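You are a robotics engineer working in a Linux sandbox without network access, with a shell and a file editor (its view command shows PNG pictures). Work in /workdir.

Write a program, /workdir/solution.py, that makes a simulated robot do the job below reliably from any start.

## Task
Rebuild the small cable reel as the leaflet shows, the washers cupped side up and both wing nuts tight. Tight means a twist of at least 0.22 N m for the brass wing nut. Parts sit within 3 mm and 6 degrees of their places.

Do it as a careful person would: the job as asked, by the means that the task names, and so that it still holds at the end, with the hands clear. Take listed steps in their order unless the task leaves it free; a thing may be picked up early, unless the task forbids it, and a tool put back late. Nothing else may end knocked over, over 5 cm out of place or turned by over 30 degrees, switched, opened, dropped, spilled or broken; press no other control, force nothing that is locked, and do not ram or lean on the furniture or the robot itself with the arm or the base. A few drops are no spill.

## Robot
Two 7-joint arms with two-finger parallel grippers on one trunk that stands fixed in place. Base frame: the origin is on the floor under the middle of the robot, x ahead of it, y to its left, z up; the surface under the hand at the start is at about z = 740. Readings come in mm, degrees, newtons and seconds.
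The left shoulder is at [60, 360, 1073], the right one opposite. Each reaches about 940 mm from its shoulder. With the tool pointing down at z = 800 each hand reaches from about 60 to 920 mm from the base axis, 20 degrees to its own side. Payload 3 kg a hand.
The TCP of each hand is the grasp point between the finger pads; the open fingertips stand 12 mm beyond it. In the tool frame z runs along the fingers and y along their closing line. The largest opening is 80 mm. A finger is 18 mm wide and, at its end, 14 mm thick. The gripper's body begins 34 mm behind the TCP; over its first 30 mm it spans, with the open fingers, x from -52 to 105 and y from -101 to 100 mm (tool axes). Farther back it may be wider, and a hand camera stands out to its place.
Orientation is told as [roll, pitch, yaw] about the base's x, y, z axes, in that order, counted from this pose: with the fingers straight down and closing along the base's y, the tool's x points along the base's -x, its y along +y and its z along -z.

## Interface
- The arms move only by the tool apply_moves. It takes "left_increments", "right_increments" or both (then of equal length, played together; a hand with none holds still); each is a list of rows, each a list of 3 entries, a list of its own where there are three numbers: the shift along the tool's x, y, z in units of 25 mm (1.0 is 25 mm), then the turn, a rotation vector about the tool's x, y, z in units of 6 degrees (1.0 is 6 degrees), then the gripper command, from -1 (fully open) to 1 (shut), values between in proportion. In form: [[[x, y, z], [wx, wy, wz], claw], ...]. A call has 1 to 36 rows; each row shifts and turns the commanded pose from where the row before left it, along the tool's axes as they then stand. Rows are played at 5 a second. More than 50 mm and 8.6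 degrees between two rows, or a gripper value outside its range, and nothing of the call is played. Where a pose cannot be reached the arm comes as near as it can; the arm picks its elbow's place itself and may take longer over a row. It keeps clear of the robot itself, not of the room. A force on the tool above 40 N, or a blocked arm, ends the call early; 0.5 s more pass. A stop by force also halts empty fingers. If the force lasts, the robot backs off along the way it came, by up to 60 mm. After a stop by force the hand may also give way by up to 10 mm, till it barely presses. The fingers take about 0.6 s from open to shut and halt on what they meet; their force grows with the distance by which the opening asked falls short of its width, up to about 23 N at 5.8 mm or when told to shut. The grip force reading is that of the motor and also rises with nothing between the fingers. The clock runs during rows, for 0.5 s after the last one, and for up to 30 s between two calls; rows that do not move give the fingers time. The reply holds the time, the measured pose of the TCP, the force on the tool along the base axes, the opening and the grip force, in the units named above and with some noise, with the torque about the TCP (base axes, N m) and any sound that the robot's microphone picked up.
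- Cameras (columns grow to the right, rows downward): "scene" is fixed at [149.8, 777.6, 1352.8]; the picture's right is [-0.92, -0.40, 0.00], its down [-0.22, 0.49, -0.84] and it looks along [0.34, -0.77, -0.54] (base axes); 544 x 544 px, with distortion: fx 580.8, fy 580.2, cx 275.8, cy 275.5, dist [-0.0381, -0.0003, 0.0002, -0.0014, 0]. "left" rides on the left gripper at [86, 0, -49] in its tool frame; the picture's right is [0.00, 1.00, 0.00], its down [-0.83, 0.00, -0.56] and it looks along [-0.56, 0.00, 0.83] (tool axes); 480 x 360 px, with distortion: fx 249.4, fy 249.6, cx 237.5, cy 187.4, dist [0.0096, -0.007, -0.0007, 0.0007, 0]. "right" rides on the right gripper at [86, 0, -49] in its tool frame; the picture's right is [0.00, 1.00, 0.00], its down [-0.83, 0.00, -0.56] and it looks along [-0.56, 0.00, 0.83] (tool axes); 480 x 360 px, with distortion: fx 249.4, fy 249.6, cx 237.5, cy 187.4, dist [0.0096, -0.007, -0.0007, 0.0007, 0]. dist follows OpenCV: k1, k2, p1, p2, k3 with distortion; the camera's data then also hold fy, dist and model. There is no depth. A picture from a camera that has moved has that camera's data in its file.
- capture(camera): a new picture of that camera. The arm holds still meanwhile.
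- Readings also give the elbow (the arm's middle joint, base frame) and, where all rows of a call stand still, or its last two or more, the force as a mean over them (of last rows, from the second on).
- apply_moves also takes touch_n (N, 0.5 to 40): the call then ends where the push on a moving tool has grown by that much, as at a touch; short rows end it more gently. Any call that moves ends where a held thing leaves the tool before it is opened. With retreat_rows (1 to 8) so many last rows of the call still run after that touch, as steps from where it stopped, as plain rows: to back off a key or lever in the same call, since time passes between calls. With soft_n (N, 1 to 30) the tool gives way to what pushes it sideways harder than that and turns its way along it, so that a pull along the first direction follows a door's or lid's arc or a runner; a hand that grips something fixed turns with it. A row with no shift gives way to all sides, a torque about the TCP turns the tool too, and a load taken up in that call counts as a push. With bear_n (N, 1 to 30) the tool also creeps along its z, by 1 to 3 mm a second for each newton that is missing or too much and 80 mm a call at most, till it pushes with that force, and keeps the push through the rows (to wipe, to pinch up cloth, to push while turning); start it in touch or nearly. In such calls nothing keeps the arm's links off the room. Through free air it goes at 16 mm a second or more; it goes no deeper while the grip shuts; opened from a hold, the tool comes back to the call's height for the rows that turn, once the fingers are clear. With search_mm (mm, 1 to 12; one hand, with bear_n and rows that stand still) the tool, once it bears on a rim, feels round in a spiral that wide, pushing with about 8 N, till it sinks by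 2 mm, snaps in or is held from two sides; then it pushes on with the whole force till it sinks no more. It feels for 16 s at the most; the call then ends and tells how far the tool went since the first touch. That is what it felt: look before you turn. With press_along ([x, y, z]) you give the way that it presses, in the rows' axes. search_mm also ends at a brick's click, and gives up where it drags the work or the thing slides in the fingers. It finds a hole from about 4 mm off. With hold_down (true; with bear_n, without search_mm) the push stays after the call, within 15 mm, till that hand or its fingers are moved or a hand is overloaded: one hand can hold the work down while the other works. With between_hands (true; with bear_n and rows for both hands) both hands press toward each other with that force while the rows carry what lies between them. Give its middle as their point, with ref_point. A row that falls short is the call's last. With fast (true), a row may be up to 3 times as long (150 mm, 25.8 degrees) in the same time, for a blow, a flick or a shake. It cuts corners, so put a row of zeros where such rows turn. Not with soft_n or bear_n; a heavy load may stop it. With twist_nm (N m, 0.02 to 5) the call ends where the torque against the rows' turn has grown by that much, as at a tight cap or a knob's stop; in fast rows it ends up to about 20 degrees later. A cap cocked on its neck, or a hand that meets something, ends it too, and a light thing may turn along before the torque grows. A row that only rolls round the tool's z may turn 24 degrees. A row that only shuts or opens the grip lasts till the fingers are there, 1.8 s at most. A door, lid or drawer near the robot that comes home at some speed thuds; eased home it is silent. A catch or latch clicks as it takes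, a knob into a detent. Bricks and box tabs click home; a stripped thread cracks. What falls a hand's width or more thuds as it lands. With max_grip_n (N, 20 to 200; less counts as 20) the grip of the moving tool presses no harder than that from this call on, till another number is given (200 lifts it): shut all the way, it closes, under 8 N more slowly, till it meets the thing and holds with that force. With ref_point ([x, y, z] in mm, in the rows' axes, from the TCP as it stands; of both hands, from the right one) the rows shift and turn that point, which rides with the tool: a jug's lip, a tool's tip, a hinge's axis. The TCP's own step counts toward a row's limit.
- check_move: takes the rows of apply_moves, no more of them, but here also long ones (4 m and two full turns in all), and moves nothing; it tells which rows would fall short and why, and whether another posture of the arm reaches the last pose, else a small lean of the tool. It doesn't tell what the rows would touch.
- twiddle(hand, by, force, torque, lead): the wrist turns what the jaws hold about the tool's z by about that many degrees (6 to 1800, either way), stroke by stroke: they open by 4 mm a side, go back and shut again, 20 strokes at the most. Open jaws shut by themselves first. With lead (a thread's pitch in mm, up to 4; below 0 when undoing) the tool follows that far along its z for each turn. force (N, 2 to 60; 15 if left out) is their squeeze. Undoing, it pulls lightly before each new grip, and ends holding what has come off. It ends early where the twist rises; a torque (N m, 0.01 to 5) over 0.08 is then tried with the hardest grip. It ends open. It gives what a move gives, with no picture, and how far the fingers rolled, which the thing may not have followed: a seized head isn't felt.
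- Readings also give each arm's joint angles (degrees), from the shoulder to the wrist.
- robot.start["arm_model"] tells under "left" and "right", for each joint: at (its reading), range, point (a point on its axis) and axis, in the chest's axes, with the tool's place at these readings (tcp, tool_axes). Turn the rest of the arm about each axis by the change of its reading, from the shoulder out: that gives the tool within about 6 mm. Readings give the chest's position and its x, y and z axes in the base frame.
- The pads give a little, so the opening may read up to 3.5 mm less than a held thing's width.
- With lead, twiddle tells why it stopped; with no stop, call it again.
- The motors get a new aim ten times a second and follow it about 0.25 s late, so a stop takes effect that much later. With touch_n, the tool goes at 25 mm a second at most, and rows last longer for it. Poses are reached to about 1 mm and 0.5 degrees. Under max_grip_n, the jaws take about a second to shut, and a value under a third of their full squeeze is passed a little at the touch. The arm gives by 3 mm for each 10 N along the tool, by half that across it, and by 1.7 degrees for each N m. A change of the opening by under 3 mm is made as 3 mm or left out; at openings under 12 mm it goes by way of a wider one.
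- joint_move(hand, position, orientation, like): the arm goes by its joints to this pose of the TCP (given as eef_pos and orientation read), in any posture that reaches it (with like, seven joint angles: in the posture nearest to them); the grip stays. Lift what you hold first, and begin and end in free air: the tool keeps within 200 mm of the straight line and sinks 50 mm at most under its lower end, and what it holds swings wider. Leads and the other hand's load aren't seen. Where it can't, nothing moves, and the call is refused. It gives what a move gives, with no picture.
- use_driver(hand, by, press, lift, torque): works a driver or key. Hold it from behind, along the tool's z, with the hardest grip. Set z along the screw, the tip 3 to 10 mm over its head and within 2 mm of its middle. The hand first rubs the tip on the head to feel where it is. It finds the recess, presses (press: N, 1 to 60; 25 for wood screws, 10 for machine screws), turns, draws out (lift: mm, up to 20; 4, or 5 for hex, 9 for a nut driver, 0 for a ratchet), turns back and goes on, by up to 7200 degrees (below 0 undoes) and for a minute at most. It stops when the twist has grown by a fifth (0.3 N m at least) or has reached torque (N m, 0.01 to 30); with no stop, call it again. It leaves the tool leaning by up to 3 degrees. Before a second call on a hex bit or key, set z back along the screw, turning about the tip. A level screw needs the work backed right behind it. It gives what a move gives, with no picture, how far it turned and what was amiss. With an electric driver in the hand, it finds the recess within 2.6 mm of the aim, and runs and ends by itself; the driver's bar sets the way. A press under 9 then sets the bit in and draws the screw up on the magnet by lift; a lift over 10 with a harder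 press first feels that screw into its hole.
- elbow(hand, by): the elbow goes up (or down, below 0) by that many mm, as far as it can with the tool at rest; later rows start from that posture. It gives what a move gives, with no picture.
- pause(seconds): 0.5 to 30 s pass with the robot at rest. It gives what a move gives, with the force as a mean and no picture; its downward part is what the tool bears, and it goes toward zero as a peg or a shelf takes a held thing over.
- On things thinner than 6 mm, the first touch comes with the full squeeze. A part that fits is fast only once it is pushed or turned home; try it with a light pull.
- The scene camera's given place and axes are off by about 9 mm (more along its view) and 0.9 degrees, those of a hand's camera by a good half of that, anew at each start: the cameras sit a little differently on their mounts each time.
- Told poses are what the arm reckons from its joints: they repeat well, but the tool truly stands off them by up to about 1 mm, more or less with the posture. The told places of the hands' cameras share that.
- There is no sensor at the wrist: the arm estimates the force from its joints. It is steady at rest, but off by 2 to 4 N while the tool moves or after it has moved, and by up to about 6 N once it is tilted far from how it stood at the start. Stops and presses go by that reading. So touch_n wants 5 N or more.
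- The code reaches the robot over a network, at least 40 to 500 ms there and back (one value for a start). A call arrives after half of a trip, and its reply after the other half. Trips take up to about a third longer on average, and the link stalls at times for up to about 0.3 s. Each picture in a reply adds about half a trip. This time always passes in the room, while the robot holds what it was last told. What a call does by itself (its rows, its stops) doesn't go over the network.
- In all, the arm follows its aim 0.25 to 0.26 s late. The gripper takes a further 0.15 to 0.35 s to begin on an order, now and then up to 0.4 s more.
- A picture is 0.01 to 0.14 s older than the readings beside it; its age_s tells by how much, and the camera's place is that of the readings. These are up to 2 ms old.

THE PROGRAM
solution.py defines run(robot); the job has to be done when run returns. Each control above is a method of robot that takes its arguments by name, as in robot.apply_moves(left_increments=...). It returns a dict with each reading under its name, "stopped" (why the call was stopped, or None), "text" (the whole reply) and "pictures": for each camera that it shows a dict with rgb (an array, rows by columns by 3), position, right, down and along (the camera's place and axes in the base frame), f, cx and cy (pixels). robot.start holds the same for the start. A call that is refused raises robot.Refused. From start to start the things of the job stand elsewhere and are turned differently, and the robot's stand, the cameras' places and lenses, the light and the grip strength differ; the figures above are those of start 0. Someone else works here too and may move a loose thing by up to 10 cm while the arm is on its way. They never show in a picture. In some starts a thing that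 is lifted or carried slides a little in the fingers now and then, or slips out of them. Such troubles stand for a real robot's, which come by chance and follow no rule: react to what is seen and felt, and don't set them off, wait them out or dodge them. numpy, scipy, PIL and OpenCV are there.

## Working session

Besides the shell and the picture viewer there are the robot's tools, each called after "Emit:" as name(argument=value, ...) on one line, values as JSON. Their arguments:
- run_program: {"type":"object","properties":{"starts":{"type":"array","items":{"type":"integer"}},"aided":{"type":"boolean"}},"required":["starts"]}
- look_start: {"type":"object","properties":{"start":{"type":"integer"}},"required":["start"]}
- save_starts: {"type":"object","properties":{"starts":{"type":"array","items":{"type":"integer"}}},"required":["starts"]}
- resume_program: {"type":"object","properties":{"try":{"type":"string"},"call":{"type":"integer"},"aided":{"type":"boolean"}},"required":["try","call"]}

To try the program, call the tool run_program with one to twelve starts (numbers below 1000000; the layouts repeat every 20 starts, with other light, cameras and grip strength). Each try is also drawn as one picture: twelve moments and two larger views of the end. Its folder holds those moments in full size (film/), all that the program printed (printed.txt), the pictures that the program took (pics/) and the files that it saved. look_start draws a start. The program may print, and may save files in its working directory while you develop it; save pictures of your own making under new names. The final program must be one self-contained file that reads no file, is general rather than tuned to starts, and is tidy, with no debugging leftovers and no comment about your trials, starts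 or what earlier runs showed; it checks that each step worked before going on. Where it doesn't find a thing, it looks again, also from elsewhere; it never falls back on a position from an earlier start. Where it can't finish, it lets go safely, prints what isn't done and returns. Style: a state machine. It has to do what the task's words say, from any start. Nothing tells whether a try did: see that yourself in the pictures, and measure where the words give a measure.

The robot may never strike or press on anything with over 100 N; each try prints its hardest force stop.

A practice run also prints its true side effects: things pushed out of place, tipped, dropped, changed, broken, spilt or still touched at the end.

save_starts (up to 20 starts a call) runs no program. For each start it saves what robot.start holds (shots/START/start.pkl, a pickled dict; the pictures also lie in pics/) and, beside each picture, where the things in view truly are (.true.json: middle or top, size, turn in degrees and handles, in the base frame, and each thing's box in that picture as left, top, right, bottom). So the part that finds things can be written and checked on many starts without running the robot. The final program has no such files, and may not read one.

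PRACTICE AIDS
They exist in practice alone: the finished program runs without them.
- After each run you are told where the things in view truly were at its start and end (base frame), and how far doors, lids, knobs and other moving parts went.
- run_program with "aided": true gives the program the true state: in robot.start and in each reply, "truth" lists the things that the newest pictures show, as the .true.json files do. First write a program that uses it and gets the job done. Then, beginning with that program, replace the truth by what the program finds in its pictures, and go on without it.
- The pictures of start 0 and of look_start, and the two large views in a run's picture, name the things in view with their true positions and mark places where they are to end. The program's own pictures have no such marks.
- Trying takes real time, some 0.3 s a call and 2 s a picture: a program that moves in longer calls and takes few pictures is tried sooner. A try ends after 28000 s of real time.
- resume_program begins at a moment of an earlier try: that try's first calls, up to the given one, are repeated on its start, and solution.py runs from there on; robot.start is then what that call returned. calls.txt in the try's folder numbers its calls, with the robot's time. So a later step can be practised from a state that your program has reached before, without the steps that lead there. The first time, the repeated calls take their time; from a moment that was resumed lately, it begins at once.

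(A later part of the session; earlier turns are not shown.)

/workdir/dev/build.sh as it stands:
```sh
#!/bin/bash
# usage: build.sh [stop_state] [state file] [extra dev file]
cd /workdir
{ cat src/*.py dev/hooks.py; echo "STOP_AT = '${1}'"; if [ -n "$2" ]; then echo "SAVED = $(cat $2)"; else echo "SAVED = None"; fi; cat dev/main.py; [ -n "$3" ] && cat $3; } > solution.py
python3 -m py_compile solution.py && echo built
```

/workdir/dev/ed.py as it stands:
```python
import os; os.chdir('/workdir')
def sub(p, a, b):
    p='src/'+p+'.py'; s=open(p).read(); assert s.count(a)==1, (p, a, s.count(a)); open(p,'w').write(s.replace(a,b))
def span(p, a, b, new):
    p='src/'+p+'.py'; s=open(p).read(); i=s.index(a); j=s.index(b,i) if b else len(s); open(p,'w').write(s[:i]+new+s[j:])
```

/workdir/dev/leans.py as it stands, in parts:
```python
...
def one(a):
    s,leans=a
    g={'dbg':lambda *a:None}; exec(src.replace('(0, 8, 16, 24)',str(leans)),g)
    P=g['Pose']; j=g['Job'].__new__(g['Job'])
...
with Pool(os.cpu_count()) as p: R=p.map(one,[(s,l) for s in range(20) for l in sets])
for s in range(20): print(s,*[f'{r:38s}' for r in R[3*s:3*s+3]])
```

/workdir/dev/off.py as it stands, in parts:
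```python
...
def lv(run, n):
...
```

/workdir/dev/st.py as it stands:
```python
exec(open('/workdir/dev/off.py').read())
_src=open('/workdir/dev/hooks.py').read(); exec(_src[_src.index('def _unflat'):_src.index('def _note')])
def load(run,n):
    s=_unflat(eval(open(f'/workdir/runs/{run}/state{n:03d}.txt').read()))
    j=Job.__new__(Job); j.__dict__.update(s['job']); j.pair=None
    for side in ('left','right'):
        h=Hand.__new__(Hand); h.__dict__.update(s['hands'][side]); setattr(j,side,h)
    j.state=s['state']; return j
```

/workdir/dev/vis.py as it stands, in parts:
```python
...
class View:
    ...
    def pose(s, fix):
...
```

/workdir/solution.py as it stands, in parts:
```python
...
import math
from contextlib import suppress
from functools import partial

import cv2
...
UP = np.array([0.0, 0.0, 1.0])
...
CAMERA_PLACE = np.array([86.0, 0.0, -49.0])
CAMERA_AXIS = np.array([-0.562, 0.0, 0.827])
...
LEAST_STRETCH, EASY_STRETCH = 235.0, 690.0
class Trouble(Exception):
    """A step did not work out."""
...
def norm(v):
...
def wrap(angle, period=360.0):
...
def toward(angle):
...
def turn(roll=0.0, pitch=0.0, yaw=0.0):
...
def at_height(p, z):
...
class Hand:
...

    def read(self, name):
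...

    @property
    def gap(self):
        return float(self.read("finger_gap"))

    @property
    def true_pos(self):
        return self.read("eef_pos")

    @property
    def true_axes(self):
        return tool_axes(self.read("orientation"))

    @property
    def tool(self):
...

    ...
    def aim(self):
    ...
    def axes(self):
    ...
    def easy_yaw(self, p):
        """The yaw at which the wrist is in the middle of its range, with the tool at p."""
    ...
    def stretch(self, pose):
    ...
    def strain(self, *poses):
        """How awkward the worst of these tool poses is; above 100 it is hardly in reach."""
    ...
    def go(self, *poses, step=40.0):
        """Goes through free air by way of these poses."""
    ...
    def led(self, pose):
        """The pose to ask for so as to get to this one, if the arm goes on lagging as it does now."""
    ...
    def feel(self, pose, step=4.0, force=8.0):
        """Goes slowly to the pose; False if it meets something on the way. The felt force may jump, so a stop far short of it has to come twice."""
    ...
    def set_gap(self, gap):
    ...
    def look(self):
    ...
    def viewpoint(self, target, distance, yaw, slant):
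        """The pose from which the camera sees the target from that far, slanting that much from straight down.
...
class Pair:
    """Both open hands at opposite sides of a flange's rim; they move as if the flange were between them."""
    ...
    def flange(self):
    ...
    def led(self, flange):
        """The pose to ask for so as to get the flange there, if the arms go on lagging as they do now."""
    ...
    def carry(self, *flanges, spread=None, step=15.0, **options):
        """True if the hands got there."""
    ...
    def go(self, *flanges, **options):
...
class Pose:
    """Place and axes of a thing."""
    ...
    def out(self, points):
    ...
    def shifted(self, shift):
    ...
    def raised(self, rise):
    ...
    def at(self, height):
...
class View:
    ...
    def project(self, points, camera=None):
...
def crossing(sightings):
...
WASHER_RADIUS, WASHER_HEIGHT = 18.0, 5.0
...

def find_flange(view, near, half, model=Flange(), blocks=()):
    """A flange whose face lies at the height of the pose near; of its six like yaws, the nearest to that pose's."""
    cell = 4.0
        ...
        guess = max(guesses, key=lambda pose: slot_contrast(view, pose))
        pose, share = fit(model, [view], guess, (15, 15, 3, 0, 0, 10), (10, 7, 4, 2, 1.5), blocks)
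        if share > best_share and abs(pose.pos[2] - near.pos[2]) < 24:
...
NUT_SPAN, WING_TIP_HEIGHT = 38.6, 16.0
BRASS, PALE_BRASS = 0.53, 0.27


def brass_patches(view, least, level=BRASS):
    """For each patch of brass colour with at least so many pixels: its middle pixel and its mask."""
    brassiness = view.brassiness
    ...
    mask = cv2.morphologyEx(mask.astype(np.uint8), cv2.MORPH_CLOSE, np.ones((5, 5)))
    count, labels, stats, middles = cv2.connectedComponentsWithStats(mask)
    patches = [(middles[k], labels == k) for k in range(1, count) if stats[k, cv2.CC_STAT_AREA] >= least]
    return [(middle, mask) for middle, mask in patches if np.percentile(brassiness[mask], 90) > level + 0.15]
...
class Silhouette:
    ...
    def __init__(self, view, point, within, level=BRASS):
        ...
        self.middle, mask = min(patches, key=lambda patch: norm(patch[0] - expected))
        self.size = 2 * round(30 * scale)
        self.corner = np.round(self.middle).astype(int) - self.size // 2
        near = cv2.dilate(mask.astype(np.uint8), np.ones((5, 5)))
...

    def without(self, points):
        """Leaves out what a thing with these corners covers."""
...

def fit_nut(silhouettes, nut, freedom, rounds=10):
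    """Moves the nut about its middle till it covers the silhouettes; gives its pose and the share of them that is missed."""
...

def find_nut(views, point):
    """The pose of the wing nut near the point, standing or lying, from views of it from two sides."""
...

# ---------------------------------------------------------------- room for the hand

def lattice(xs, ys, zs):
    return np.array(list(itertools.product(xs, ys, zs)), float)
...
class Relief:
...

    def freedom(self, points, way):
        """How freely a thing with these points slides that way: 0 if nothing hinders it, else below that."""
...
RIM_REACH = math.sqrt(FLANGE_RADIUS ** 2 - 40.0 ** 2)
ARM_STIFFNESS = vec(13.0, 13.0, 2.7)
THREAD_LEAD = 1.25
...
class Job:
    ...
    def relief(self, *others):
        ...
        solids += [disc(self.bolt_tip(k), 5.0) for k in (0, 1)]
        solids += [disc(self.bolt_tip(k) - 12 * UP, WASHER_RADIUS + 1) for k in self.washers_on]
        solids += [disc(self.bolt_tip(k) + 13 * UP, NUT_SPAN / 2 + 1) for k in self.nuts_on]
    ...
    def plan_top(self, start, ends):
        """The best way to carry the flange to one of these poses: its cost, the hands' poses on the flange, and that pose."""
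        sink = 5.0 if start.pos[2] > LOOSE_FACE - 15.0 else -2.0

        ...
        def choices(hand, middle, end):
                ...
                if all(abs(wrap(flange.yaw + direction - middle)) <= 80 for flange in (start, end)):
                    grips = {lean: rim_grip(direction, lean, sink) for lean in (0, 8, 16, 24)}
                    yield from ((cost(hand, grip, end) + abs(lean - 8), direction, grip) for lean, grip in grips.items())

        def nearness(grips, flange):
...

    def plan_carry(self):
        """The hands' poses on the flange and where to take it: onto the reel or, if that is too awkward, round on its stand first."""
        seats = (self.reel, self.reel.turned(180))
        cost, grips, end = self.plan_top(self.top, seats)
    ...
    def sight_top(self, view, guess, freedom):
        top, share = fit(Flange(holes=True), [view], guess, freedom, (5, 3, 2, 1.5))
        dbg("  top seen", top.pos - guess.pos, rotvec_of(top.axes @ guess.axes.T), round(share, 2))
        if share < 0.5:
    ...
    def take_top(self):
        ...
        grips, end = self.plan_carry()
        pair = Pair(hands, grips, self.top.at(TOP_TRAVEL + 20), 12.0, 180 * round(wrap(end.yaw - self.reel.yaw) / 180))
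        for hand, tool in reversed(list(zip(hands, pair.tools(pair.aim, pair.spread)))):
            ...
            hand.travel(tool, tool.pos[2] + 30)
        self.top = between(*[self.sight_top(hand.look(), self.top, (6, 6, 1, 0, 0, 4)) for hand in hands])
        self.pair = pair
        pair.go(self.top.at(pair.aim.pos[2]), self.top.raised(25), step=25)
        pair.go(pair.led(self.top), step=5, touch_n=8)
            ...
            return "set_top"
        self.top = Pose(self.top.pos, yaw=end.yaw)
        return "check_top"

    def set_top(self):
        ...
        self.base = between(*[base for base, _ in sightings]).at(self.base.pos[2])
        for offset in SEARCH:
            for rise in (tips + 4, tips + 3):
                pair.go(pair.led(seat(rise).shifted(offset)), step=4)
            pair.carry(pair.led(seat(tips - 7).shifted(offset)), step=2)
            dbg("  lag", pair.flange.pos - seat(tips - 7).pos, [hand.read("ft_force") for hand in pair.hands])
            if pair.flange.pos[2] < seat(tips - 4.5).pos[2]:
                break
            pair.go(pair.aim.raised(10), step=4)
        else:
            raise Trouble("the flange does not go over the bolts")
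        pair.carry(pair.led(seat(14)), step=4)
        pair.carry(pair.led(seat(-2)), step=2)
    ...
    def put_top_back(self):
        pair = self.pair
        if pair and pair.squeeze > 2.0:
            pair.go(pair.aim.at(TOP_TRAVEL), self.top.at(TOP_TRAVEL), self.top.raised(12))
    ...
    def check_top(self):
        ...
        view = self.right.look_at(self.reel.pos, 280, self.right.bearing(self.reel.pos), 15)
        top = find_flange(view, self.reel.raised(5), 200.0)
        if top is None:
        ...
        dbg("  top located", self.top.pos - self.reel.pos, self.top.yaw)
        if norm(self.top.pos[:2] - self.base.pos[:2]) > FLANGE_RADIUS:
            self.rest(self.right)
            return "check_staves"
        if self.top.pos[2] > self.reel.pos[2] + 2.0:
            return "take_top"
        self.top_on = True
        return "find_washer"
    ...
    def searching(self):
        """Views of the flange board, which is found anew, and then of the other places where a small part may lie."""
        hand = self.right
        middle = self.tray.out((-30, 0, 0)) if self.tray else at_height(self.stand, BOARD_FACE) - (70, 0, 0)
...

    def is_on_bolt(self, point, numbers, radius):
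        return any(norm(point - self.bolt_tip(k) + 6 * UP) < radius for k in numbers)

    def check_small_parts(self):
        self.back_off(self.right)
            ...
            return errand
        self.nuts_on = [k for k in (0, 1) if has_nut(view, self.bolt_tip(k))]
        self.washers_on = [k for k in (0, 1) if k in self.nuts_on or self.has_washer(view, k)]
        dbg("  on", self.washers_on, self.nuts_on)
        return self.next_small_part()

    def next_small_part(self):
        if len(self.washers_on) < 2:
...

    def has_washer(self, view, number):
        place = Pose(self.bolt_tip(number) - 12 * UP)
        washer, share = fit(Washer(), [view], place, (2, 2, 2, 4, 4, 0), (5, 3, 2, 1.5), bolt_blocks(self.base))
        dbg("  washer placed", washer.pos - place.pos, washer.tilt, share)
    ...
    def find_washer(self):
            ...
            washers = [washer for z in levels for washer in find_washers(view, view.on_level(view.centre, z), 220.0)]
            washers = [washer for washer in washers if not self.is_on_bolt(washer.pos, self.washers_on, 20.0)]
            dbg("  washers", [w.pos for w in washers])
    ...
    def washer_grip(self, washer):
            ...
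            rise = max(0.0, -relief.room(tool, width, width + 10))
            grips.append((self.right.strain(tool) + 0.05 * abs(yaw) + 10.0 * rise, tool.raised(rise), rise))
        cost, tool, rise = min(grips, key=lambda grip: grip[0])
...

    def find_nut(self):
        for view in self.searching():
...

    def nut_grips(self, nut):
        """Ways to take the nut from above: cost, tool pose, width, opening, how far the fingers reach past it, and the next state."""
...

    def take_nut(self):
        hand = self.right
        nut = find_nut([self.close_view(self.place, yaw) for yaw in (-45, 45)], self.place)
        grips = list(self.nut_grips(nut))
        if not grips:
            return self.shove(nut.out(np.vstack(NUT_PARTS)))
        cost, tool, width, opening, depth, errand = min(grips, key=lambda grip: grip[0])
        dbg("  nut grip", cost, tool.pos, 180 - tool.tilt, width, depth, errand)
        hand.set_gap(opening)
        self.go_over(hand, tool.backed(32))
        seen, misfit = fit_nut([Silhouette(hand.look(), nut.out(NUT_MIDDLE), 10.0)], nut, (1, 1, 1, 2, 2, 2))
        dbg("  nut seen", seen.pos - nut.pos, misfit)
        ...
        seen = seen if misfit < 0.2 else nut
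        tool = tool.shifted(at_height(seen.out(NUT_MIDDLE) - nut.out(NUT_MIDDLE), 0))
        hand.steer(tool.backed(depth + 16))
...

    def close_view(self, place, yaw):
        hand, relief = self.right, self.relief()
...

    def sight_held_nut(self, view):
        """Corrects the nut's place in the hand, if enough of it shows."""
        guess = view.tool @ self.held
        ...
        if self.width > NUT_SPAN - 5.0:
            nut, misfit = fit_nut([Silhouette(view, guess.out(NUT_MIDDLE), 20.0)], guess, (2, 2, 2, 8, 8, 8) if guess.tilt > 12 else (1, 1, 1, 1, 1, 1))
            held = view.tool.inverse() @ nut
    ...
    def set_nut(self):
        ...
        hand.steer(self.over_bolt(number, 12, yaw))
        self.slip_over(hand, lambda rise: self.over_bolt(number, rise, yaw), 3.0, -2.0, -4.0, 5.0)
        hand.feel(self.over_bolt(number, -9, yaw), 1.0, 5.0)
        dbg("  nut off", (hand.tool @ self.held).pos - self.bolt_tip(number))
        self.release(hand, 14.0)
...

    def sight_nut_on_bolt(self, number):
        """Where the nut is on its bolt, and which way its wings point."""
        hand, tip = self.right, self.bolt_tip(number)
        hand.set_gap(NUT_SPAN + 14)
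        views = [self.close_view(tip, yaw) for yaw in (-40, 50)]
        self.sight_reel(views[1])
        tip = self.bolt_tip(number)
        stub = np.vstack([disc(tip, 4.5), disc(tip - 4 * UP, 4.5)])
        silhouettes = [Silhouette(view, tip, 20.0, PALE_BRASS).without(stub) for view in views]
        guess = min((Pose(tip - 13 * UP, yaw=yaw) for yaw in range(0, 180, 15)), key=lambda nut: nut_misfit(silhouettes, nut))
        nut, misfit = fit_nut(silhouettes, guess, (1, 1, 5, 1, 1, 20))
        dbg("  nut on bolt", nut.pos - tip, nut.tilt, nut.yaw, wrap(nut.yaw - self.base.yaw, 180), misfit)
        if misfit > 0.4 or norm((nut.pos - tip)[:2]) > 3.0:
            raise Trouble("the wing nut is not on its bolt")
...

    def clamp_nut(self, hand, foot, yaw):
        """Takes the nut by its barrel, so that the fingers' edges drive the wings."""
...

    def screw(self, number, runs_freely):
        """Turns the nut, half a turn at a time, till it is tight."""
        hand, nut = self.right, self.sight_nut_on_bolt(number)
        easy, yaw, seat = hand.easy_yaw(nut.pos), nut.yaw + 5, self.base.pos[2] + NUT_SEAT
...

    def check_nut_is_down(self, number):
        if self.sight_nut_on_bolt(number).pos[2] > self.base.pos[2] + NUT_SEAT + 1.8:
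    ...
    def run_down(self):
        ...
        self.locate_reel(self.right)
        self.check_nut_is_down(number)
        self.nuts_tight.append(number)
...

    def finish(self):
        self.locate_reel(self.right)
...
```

```bash
cd /workdir && grep -h "nut on bolt" runs/04[345]_*/log.txt | awk '{print $NF}' | sort -n | awk '{a[NR]=$1} END{print NR, a[1],a[int(NR*.5)],a[int(NR*.8)],a[int(NR*.88)]; for(i=NR-17;i<=NR;i++) printf "%.2f ",a[i]; print ""}'
cat > /tmp/e4.py <<'EOF'
exec(open('/workdir/dev/ed.py').read())
# ---- top flange
sub('c_parts', 'def find_flange(view, near, half, model=Flange(), blocks=()):\n    """A flange whose face lies at the height of the pose near; of its six like yaws, the nearest to that pose\'s."""',
 'def find_flange(view, near, half, model=Flange(), blocks=(), tilt=0.0):\n    """A flange whose face lies at the height of the pose near; of its six like yaws, the nearest to that pose\'s."""')
sub('c_parts', '(15, 15, 3, 0, 0, 10), (10, 7, 4, 2, 1.5), blocks)', '(15, 15, 3 + tilt, tilt, tilt, 10), (10, 7, 4, 2, 1.5), blocks)')
sub('f_top', '''        sink = 5.0 if start''', '''        sink = 8.0 if start''')
sub('f_top', '''                    grips = {lean: rim_grip(direction, lean, sink) for lean in (0, 8, 16, 24)}
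                    yield from ((cost(hand, grip, end) + abs(lean - 8), direction, grip) for lean, grip in grips.items())
''', '''                    grips = [(rim_grip(direction, lean, sink), bother) for lean, bother in RIM_LEANS.items()]
                    yield from ((cost(hand, grip, end) + bother, direction, grip) for grip, bother in grips)
''')
sub('d_job', 'ARM_STIFFNESS =', '# Between upright fingers a flange slides down and between steeply leaning ones up, so those leans cost more.\nRIM_LEANS = {0: 60.0, 8: 0.0, 16: 8.0, 24: 100.0}\nARM_STIFFNESS =')
span('f_top', '    def plan_carry', '        seats = (', '''    @property
    def top_is_over_reel(self):
        return norm(self.top.pos[:2] - self.base.pos[:2]) < FLANGE_RADIUS

    def plan_carry(self):
        """The hands' poses on the flange and where to take it.

        That is onto the reel or, if that is too awkward, round on its stand first. From a wrong place on the reel it goes back to its stand.
        """
        if self.top_is_over_reel:
            ends = [Pose(at_height(self.stand, LOOSE_FACE), yaw=self.top.yaw + swing) for swing in (-60, -30, 0, 30, 60)]
            return self.plan_top(Pose(self.top.pos, yaw=self.top.yaw), ends)[1:]
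''')
sub('f_top', 'pair = Pair(hands, grips, self.top.at(TOP_TRAVEL + 20), 12.0,', 'pair = Pair(hands, grips, Pose(at_height(self.top.pos, TOP_TRAVEL + 20), yaw=self.top.yaw), 12.0,')
sub('f_top', '''        self.top = between(*[self.sight_top(hand.look(), self.top, (6, 6, 1, 0, 0, 4)) for hand in hands])
        self.pair = pair
''', '''        seen = [self.sight_top(hand.look(), self.top, (6, 6, 4, 3, 3, 4) if self.top_is_over_reel else (6, 6, 1, 0, 0, 4)) for hand in hands]
        pair.grips = [grip.raised(top.axes[2, :2] @ grip.pos[:2]) for grip, top in zip(grips, seen)]
        self.top, self.pair = between(*seen), pair
''')
sub('f_top', 'freedom, (5, 3, 2, 1.5))\n        dbg("  top seen"', 'freedom, (8, 5, 3, 2, 1.5))\n        dbg("  top seen"')
sub('f_top', '        self.top = Pose(self.top.pos, yaw=end.yaw)\n', '        self.top = end\n')
span('f_top', '        for offset in SEARCH:', '        pair.carry(pair.led(seat(14))', '''        for rise in (tips + 4, tips + 3):
            pair.go(pair.led(seat(rise)), step=4)
        squeeze = pair.squeeze
        pair.carry(pair.led(seat(tips - 7)), step=2)
        dbg("  lag", pair.flange.pos - seat(tips - 7).pos, squeeze, pair.squeeze)
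        if pair.flange.pos[2] > seat(tips - 4.5).pos[2] or pair.squeeze < squeeze - 1.5:
            pair.go(pair.aim.raised(15), step=4)
            raise Trouble("the flange does not go over the bolts")
''')
sub('f_top', 'if pair and pair.squeeze > 2.0:', 'if pair and pair.squeeze > 1.2:')
sub('f_top', 'top = find_flange(view, self.reel.raised(5), 200.0)', 'top = find_flange(view, self.reel.raised(5), 200.0) or find_flange(view, self.reel.raised(22), 200.0, tilt=6.0)')
sub('f_top', 'if norm(self.top.pos[:2] - self.base.pos[:2]) > FLANGE_RADIUS:', 'if not self.top_is_over_reel:')
sub('f_top', '''        if self.top.pos[2] > self.reel.pos[2] + 2.0:
            return''', '''        if self.top.pos[2] > self.reel.pos[2] + 2.0:
            self.rest(self.right)
            return''')

# ---- nut vision
sub('a_motion', 'from contextlib import suppress\n', 'from contextlib import suppress\nfrom copy import copy\n')
sub('c_parts', '''def brass_patches(view, least, level=BRASS):
    """For each patch of brass colour with at least so many pixels: its middle pixel and its mask."""''', '''def brass_patches(view, least, level=BRASS, known=()):
    """For each patch of brass colour with at least so many pixels, outside the known solids: its middle pixel and its mask."""''')
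sub('c_parts', '''    count, labels, stats, middles = cv2.connectedComponentsWithStats(mask)
    patches''', '''    for points in known:
        cv2.fillConvexPoly(mask, cv2.convexHull(np.round(view.project(points)).astype(np.int32)), 0)
    count, labels, stats, middles = cv2.connectedComponentsWithStats(mask)
    patches''')
sub('c_parts', '        self.size = 2 * round(30 * scale)\n', '        self.size = 2 * round(max(30 * scale, 5 * scale + np.abs(np.argwhere(mask) - self.middle[::-1]).max()))\n')
span('c_parts', '    def without(self', 'def fit_nut', '''    def without(self, parts):
        """A copy that leaves out what things with these corners cover."""
        rest = copy(self)
        rest.valid = self.valid * (1 - self.drawing(parts))
        return rest

    def difference(self, *nuts):
        return ((self.drawing(nut_parts(*nuts)) - self.brass) * self.valid).ravel()


def nut_parts(*nuts):
    return [nut.out(part) for nut in nuts for part in NUT_PARTS]


def nut_misfit(silhouettes, *nuts):
    return sum((s.difference(*nuts) ** 2).sum() for s in silhouettes) / sum(s.brass.sum() for s in silhouettes)


''')
span('c_parts', 'def find_nut(views', '\n\n# ---------------------------------------------------------------- room', '''def likely_nuts(silhouettes, middles, count):
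    """So many poses, near these middles, in which a wing nut covers the silhouettes well; the best first."""
    guesses = sorted((Pose(middle, axes) @ Pose(-NUT_MIDDLE) for middle in middles for axes in NUT_POSTURES), key=partial(nut_misfit, silhouettes))
    return sorted((fit_nut(silhouettes, guess, NUT_FREEDOM)[0] for guess in guesses[:count]), key=partial(nut_misfit, silhouettes))


def find_nuts(silhouettes):
    """The pose of the wing nut, standing or lying, that shows in silhouettes from two sides; or the poses of two that touch."""
    middle = crossing([(s.view, s.middle) for s in silhouettes])
    nuts = likely_nuts(silhouettes, [middle], 3)[:1]

    def besides(nut):
        return [s.without(nut_parts(nut)) for s in silhouettes]

    def pair_with(first):
        second = likely_nuts(besides(first), [2 * middle - first.out(NUT_MIDDLE)], 2)[0]
        for _ in range(3):
            first, second = second, fit_nut(besides(second), first, NUT_FREEDOM)[0]
        return [first, second]

    if nut_misfit(silhouettes, *nuts) > 0.2:
        middles = [middle + radius * toward(angle) for radius in (10.0, 17.0) for angle in range(0, 360, 30)]
        nuts = min(map(pair_with, likely_nuts(silhouettes, middles, 6)), key=lambda pair: nut_misfit(silhouettes, *pair))
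    dbg("  nut found", [(nut.out(NUT_MIDDLE), round(nut.tilt), round(nut.yaw)) for nut in nuts], nut_misfit(silhouettes, *nuts))
    if nut_misfit(silhouettes, *nuts) > 0.2 or any(norm(a.out(NUT_MIDDLE) - b.out(NUT_MIDDLE)) < 8.0 for a, b in itertools.combinations(nuts, 2)):
        raise Trouble("the brass thing does not look like a wing nut")
    return nuts
''')
sub('c_parts', 'BRASS, PALE_BRASS = 0.53, 0.27\n', '''NUT_POSTURES = [turn(yaw=yaw) for yaw in range(0, 180, 15)]
NUT_POSTURES += [turn(tilt, 0, yaw) @ turn(yaw=roll) for yaw in range(0, 360, 15) for tilt, roll in ((35, 0), (90, -25), (90, 0), (90, 25), (120, 0))]
NUT_FREEDOM = (9, 9, 9, 30, 30, 30)
BRASS, PALE_BRASS = 0.53, 0.27
''')
sub('c_parts', '    def freedom(self', '''    def hidden(self, tool, points):
        """How many of the points that lie in the open are behind something, for the camera of the tool in this pose."""
        points = points[self.above(points[:, None]) > 0][:, None]
        return int((self.above(points + np.linspace(0.0, 0.9, 60)[:, None] * (tool.out(CAMERA_PLACE) - points)) < 0).sum())

    def freedom(self''')

# ---- washers
sub('g_washers', '''            grips.append((self.right.strain(tool) + 0.05 * abs(yaw) + 10.0 * rise, tool.raised(rise), rise))''',
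'''            hidden = relief.hidden(tool.raised(40 + rise), disc(washer.pos, WASHER_RADIUS))
            grips.append((self.right.strain(tool) + 0.05 * abs(yaw) + 10.0 * rise + 3.0 * max(0, hidden - 3), tool.raised(rise), rise))''')
span('g_washers', '    def is_on_bolt', '    def check_small_parts', '')
sub('g_washers', 'if not self.is_on_bolt(washer.pos, self.washers_on, 20.0)]', 'if all(norm(washer.pos - self.washer_seat(k).pos) > 20.0 for k in self.washers_on)]')
sub('g_washers', '''    def has_washer(self, view, number):
        place = Pose(self.bolt_tip(number) - 12 * UP)
''', '''    def washer_seat(self, number):
        return Pose(self.bolt_tip(number) - 12 * UP)

    def has_washer(self, view, number):
        place = self.washer_seat(number)
''')
sub('d_job', 'disc(self.bolt_tip(k) - 12 * UP, WASHER_RADIUS + 1)', 'disc(self.washer_seat(k).pos, WASHER_RADIUS + 1)')
sub('g_washers', 'if has_nut(view, self.bolt_tip(k))]', 'if k in self.nuts_tight or has_nut(view, self.bolt_tip(k))]')
sub('g_washers', '''        dbg("  on", self.washers_on, self.nuts_on)
''', '''        dbg("  on", self.washers_on, self.nuts_on)
        if len(self.washers_on) == 2 and len(self.nuts_on) < 2 and self.spot_nut(view, FLANGE_RADIUS):
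            return "take_nut"
''')

# ---- nuts
span('h_nuts', '    def find_nut(self)', '    def nut_grips', '''    def spot_nut(self, view, within=math.inf):
        """Notes where the view shows a loose wing nut no farther than that from the reel's middle, and what lies beside it."""
        relief = self.relief()
        known = [np.vstack([disc(self.bolt_tip(k) + rise * UP, NUT_SPAN / 2 + 2) for rise in (-14, 13)]) for k in self.nuts_on]
        places = [relief.hit(view, pixel, 8.0) for pixel, _ in brass_patches(view, 40, known=known)]
        places = [p for p in places if norm((p - self.base.pos)[:2]) < within and p[0] < self.base.pos[0] + 260.0]
        dbg("  nuts", places)
        if places:
            places.sort(key=lambda p: norm(p - self.stand_top))
            self.place, self.beside = places[0], [disc(p + 14 * UP, NUT_SPAN / 2) for p in places[1:]]
        return bool(places)

    def find_nut(self):
        if not any(map(self.spot_nut, self.searching())):
            raise Trouble("no wing nut is to be seen")
        return "take_nut"

    def close_views(self, place):
        """Two views of a wing nut from different sides, from where little of it is hidden."""
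        hand, relief, tools = self.right, self.relief(), {}
        for yaw in range(-135, 136, 30):
            tools[yaw] = hand.viewpoint(place, 150, hand.easy_yaw(place) + yaw, 30)
            while relief.room(tools[yaw], hand.gap) < 10.0:
                tools[yaw] = tools[yaw].shifted(-10.0 * tools[yaw].axes @ CAMERA_AXIS)
        costs = {yaw: relief.hidden(tool, disc(place, 15.0)) + 0.02 * abs(yaw) + 0.1 * max(0.0, hand.stretch(tool) - EASY_STRETCH) for yaw, tool in tools.items()}
        pairs = [(a, b) for a, b in itertools.combinations(tools, 2) if 60 <= b - a <= 120]
        for yaw in min(pairs, key=lambda pair: costs[pair[0]] + costs[pair[1]] + 0.1 * abs(pair[1] - pair[0] - 90) + 0.01 * abs(sum(pair))):
            self.go_over(hand, tools[yaw])
            yield hand.look()

    def silhouettes(self, views, place, level):
        """What the views show of the brass at this place, without the tips of the bolts."""
        tips = [np.vstack([disc(self.bolt_tip(k) - depth * UP, 4.5) for depth in (0, 4)]) for k in (0, 1)]
        return [Silhouette(view, place, 30.0, level).without(tips) for view in views]

    def sits_on_bolt(self, nut, number):
        offset = nut.pos - self.bolt_tip(number)
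        return nut.tilt < 20.0 and norm(offset[:2]) < 5.0 and offset[2] < -4.5

''')
span('h_nuts', '    def take_nut(self)', '        grips = list(', '''    def take_nut(self):
        hand = self.right
        nuts = find_nuts(self.silhouettes(list(self.close_views(self.place)), self.place, BRASS))
        self.nuts_on = [k for k in (0, 1) if k in self.nuts_on or any(self.sits_on_bolt(nut, k) for nut in nuts)]
        nuts = [nut for nut in nuts if not any(self.sits_on_bolt(nut, k) for k in (0, 1))]
        if not nuts:
            return self.next_small_part()
        nut = max(nuts, key=lambda nut: nut.out(NUT_MIDDLE)[2] - 0.1 * norm(nut.pos - self.place))
        self.beside = self.beside + nut_parts(*(other for other in nuts if other is not nut))
''')
span('h_nuts', '        seen, misfit = fit_nut([Silhouette(hand.look()', '        tool = tool.shifted(at_height(seen', '''        seen = self.sight_nut_again(nut)
''')
span('h_nuts', '    def close_view(self', '    def sight_held_nut', '''    def sight_nut_again(self, nut):
        """The nut's pose as seen from just above it, if it shows clearly from there."""
        with suppress(Trouble):
            seen, misfit = fit_nut([Silhouette(self.right.look(), nut.out(NUT_MIDDLE), 10.0)], nut, (1, 1, 1, 2, 2, 2))
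            dbg("  nut seen", seen.pos - nut.pos, misfit)
            nut = seen if misfit < 0.2 else nut
        return nut

''')
sub('h_nuts', '''        """Corrects the nut's place in the hand, if enough of it shows."""''', '''        """Corrects the nut's place in the hand, if enough of it shows. Upright, it can only have slid down or toward a finger."""''')
sub('h_nuts', 'else (1, 1, 1, 1, 1, 1))', 'else (1, 0.02, 3, 1, 1, 1))')
sub('h_nuts', '''yaw), 3.0, -2.0, -4.0, 5.0)
        hand.feel(self.over_bolt(number, -9, yaw), 1.0, 5.0)
''', '''yaw), 3.0, -5.0, -9.0, 5.0)
''')
span('h_nuts', '    def sight_nut_on_bolt', '    def clamp_nut', '''    def sight_nut_on_bolt(self, number):
        """Where the nut is on its bolt, and which way its wings point; None if it does not plainly sit there."""
        self.right.set_gap(NUT_SPAN + 14)
        views = list(self.close_views(self.bolt_tip(number)))
        self.sight_reel(views[1])
        tip = self.bolt_tip(number)
        silhouettes = self.silhouettes(views, tip, PALE_BRASS)
        guess = min((Pose(tip - 13 * UP, yaw=yaw) for yaw in range(0, 180, 15)), key=partial(nut_misfit, silhouettes))
        nut, misfit = fit_nut(silhouettes, guess, (1, 1, 5, 1, 1, 20))
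        dbg("  nut on bolt", nut.pos - tip, nut.tilt, nut.yaw, wrap(nut.yaw - self.base.yaw, 180), misfit)
        return Pose(at_height((tip + nut.pos) / 2, nut.pos[2]), yaw=nut.yaw) if misfit < 0.3 and self.sits_on_bolt(nut, number) else None

''')
sub('h_nuts', '''    def screw(self, number, runs_freely):''', '''    def screw(self, number, nut, runs_freely):''')
sub('h_nuts', 'hand, nut = self.right, self.sight_nut_on_bolt(number)', 'hand = self.right')
span('h_nuts', '    def check_nut_is_down', '    def finish', '''    def sight_seated_nut(self, number):
        """The pose of a nut that counts as tight; if it is not down on its washer, it no longer does."""
        nut = self.sight_nut_on_bolt(number)
        if nut is None or nut.pos[2] > self.base.pos[2] + NUT_SEAT + 1.8:
            self.nuts_tight = [k for k in self.nuts_tight if k != number]
            raise Trouble("a wing nut is not down on its washer")
        return nut

    def run_down(self):
        number = min(set(self.nuts_on) - set(self.nuts_tight))
        nut = self.sight_nut_on_bolt(number)
        if nut is None:
            self.nuts_on.remove(number)
            self.place, self.beside = self.bolt_tip(number), []
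            return "take_nut"
        self.screw(number, nut, True)
        self.locate_reel(self.right)
        self.sight_seated_nut(number)
        self.nuts_tight.append(number)
        return self.next_small_part()

    def tighten(self):
        """Tries both nuts again, with the fingers clear of the washers and the reel drawn together."""
        for number in self.nuts_tight:
            self.screw(number, self.sight_seated_nut(number), False)
        return "finish"

''')
sub('h_nuts', 'self.check_nut_is_down(number)', 'self.sight_seated_nut(number)')
EOF
python3 /tmp/e4.py && dev/build.sh && python3 -m pyflakes solution.py 2>/dev/null | head
cat > /tmp/t.py <<'EOF'
exec(open('/workdir/dev/st.py').read())
dbg=lambda *a:print(*a)
for run,st,ns,k in (('045_start8',238,(240,242),0),('045_start5',371,(373,375),0),('045_start5',283,(285,287),0)):
    j=load(run,st); V=[lv(run,n) for n in ns]; tip=j.bolt_tip(k); t=time.time()
    try:
        nuts=find_nuts(j.silhouettes(V,tip,BRASS)); print(run,tip,[(n.pos-tip,j.sits_on_bolt(n,k)) for n in nuts],round(time.time()-t,1))
        j.nuts_on=[k] if any(j.sits_on_bolt(n,k) for n in nuts) else []; j.beside=[]
        for n in nuts:
            if not j.sits_on_bolt(n,k):
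                g=sorted(j.nut_grips(n),key=lambda g:g[0]); print('   grips',len(g),[(round(x[0]),round(x[2],1),x[4],x[5]) for x in g[:3]])
    except Trouble as e: print(run,e)
j=load('045_start19',141); v=lv('045_start19',145)
top=find_flange(v,j.reel.raised(22),200.0,tilt=6.0); print(top and (top.pos,top.tilt,top.yaw))
EOF
python3 /tmp/t.py; sed -i "s/src.replace('(0, 8, 16, 24)',str(leans))/src/; s/^sets=.*/sets=[0]/; s/R\[3\*s:3\*s+3\]\]/R[s:s+1]],end=''/; s/38s/6s/" dev/leans.py; python3 dev/leans.py
```

```text
112 0.036302228 0.04872691 0.056516003 0.06495046
0.06 0.06 0.06 0.06 0.15 0.44 0.45 0.45 0.45 0.45 0.46 0.46 0.59 0.59 0.59 0.59 0.59 0.59 
built
  nut found [(array([486.83,  38.93, 868.63]), 37, 14)] 0.13396297
045_start8 [484.47  45.49 865.68] [(array([-1.08, -1.61, -5.03]), False)] 0.3
   grips 94 [(-36, np.float64(38.6), np.float64(10.0), 'stand_nut'), (-34, np.float64(38.6), np.float64(10.0), 'stand_nut'), (-33, np.float64(38.6), np.float64(10.0), 'stand_nut')]
  nut found [(array([458.18, -45.84, 865.65]), 34, -19), (array([465.1 , -64.3 , 857.23]), 153, 9)] 0.21095875
045_start5 the brass thing does not look like a wing nut
  nut found [(array([464.49, -62.46, 857.67]), 157, 10)] 0.08063193
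045_start5 [460.43 -42.02 865.76] [(array([  3.84, -16.47,   1.09]), False)] 0.3
   grips 0 []
(array([598.5 , -11.44, 870.83]), 12.429688500360768, -11.607990245047326)
0 10/16,8/s5171 33/8,16/s5952 1/8,8/s6153 11/16,8/s6464 10/16,8/s6655 8/8,8/s6686 2/8,8/s6637 2/8,8/s5658 1/8,8/s6179 2/8,8/s61710 445/24,0/s706>222/24,8/s70511 1/8,8/s62712 3/8,8/s59013 70/8,16/s58114 53/16,8/s63815 1/8,8/s63516 2/8,8/s65917 1/8,8/s60018 18/16,16/s60619 67/16,8/s691
```

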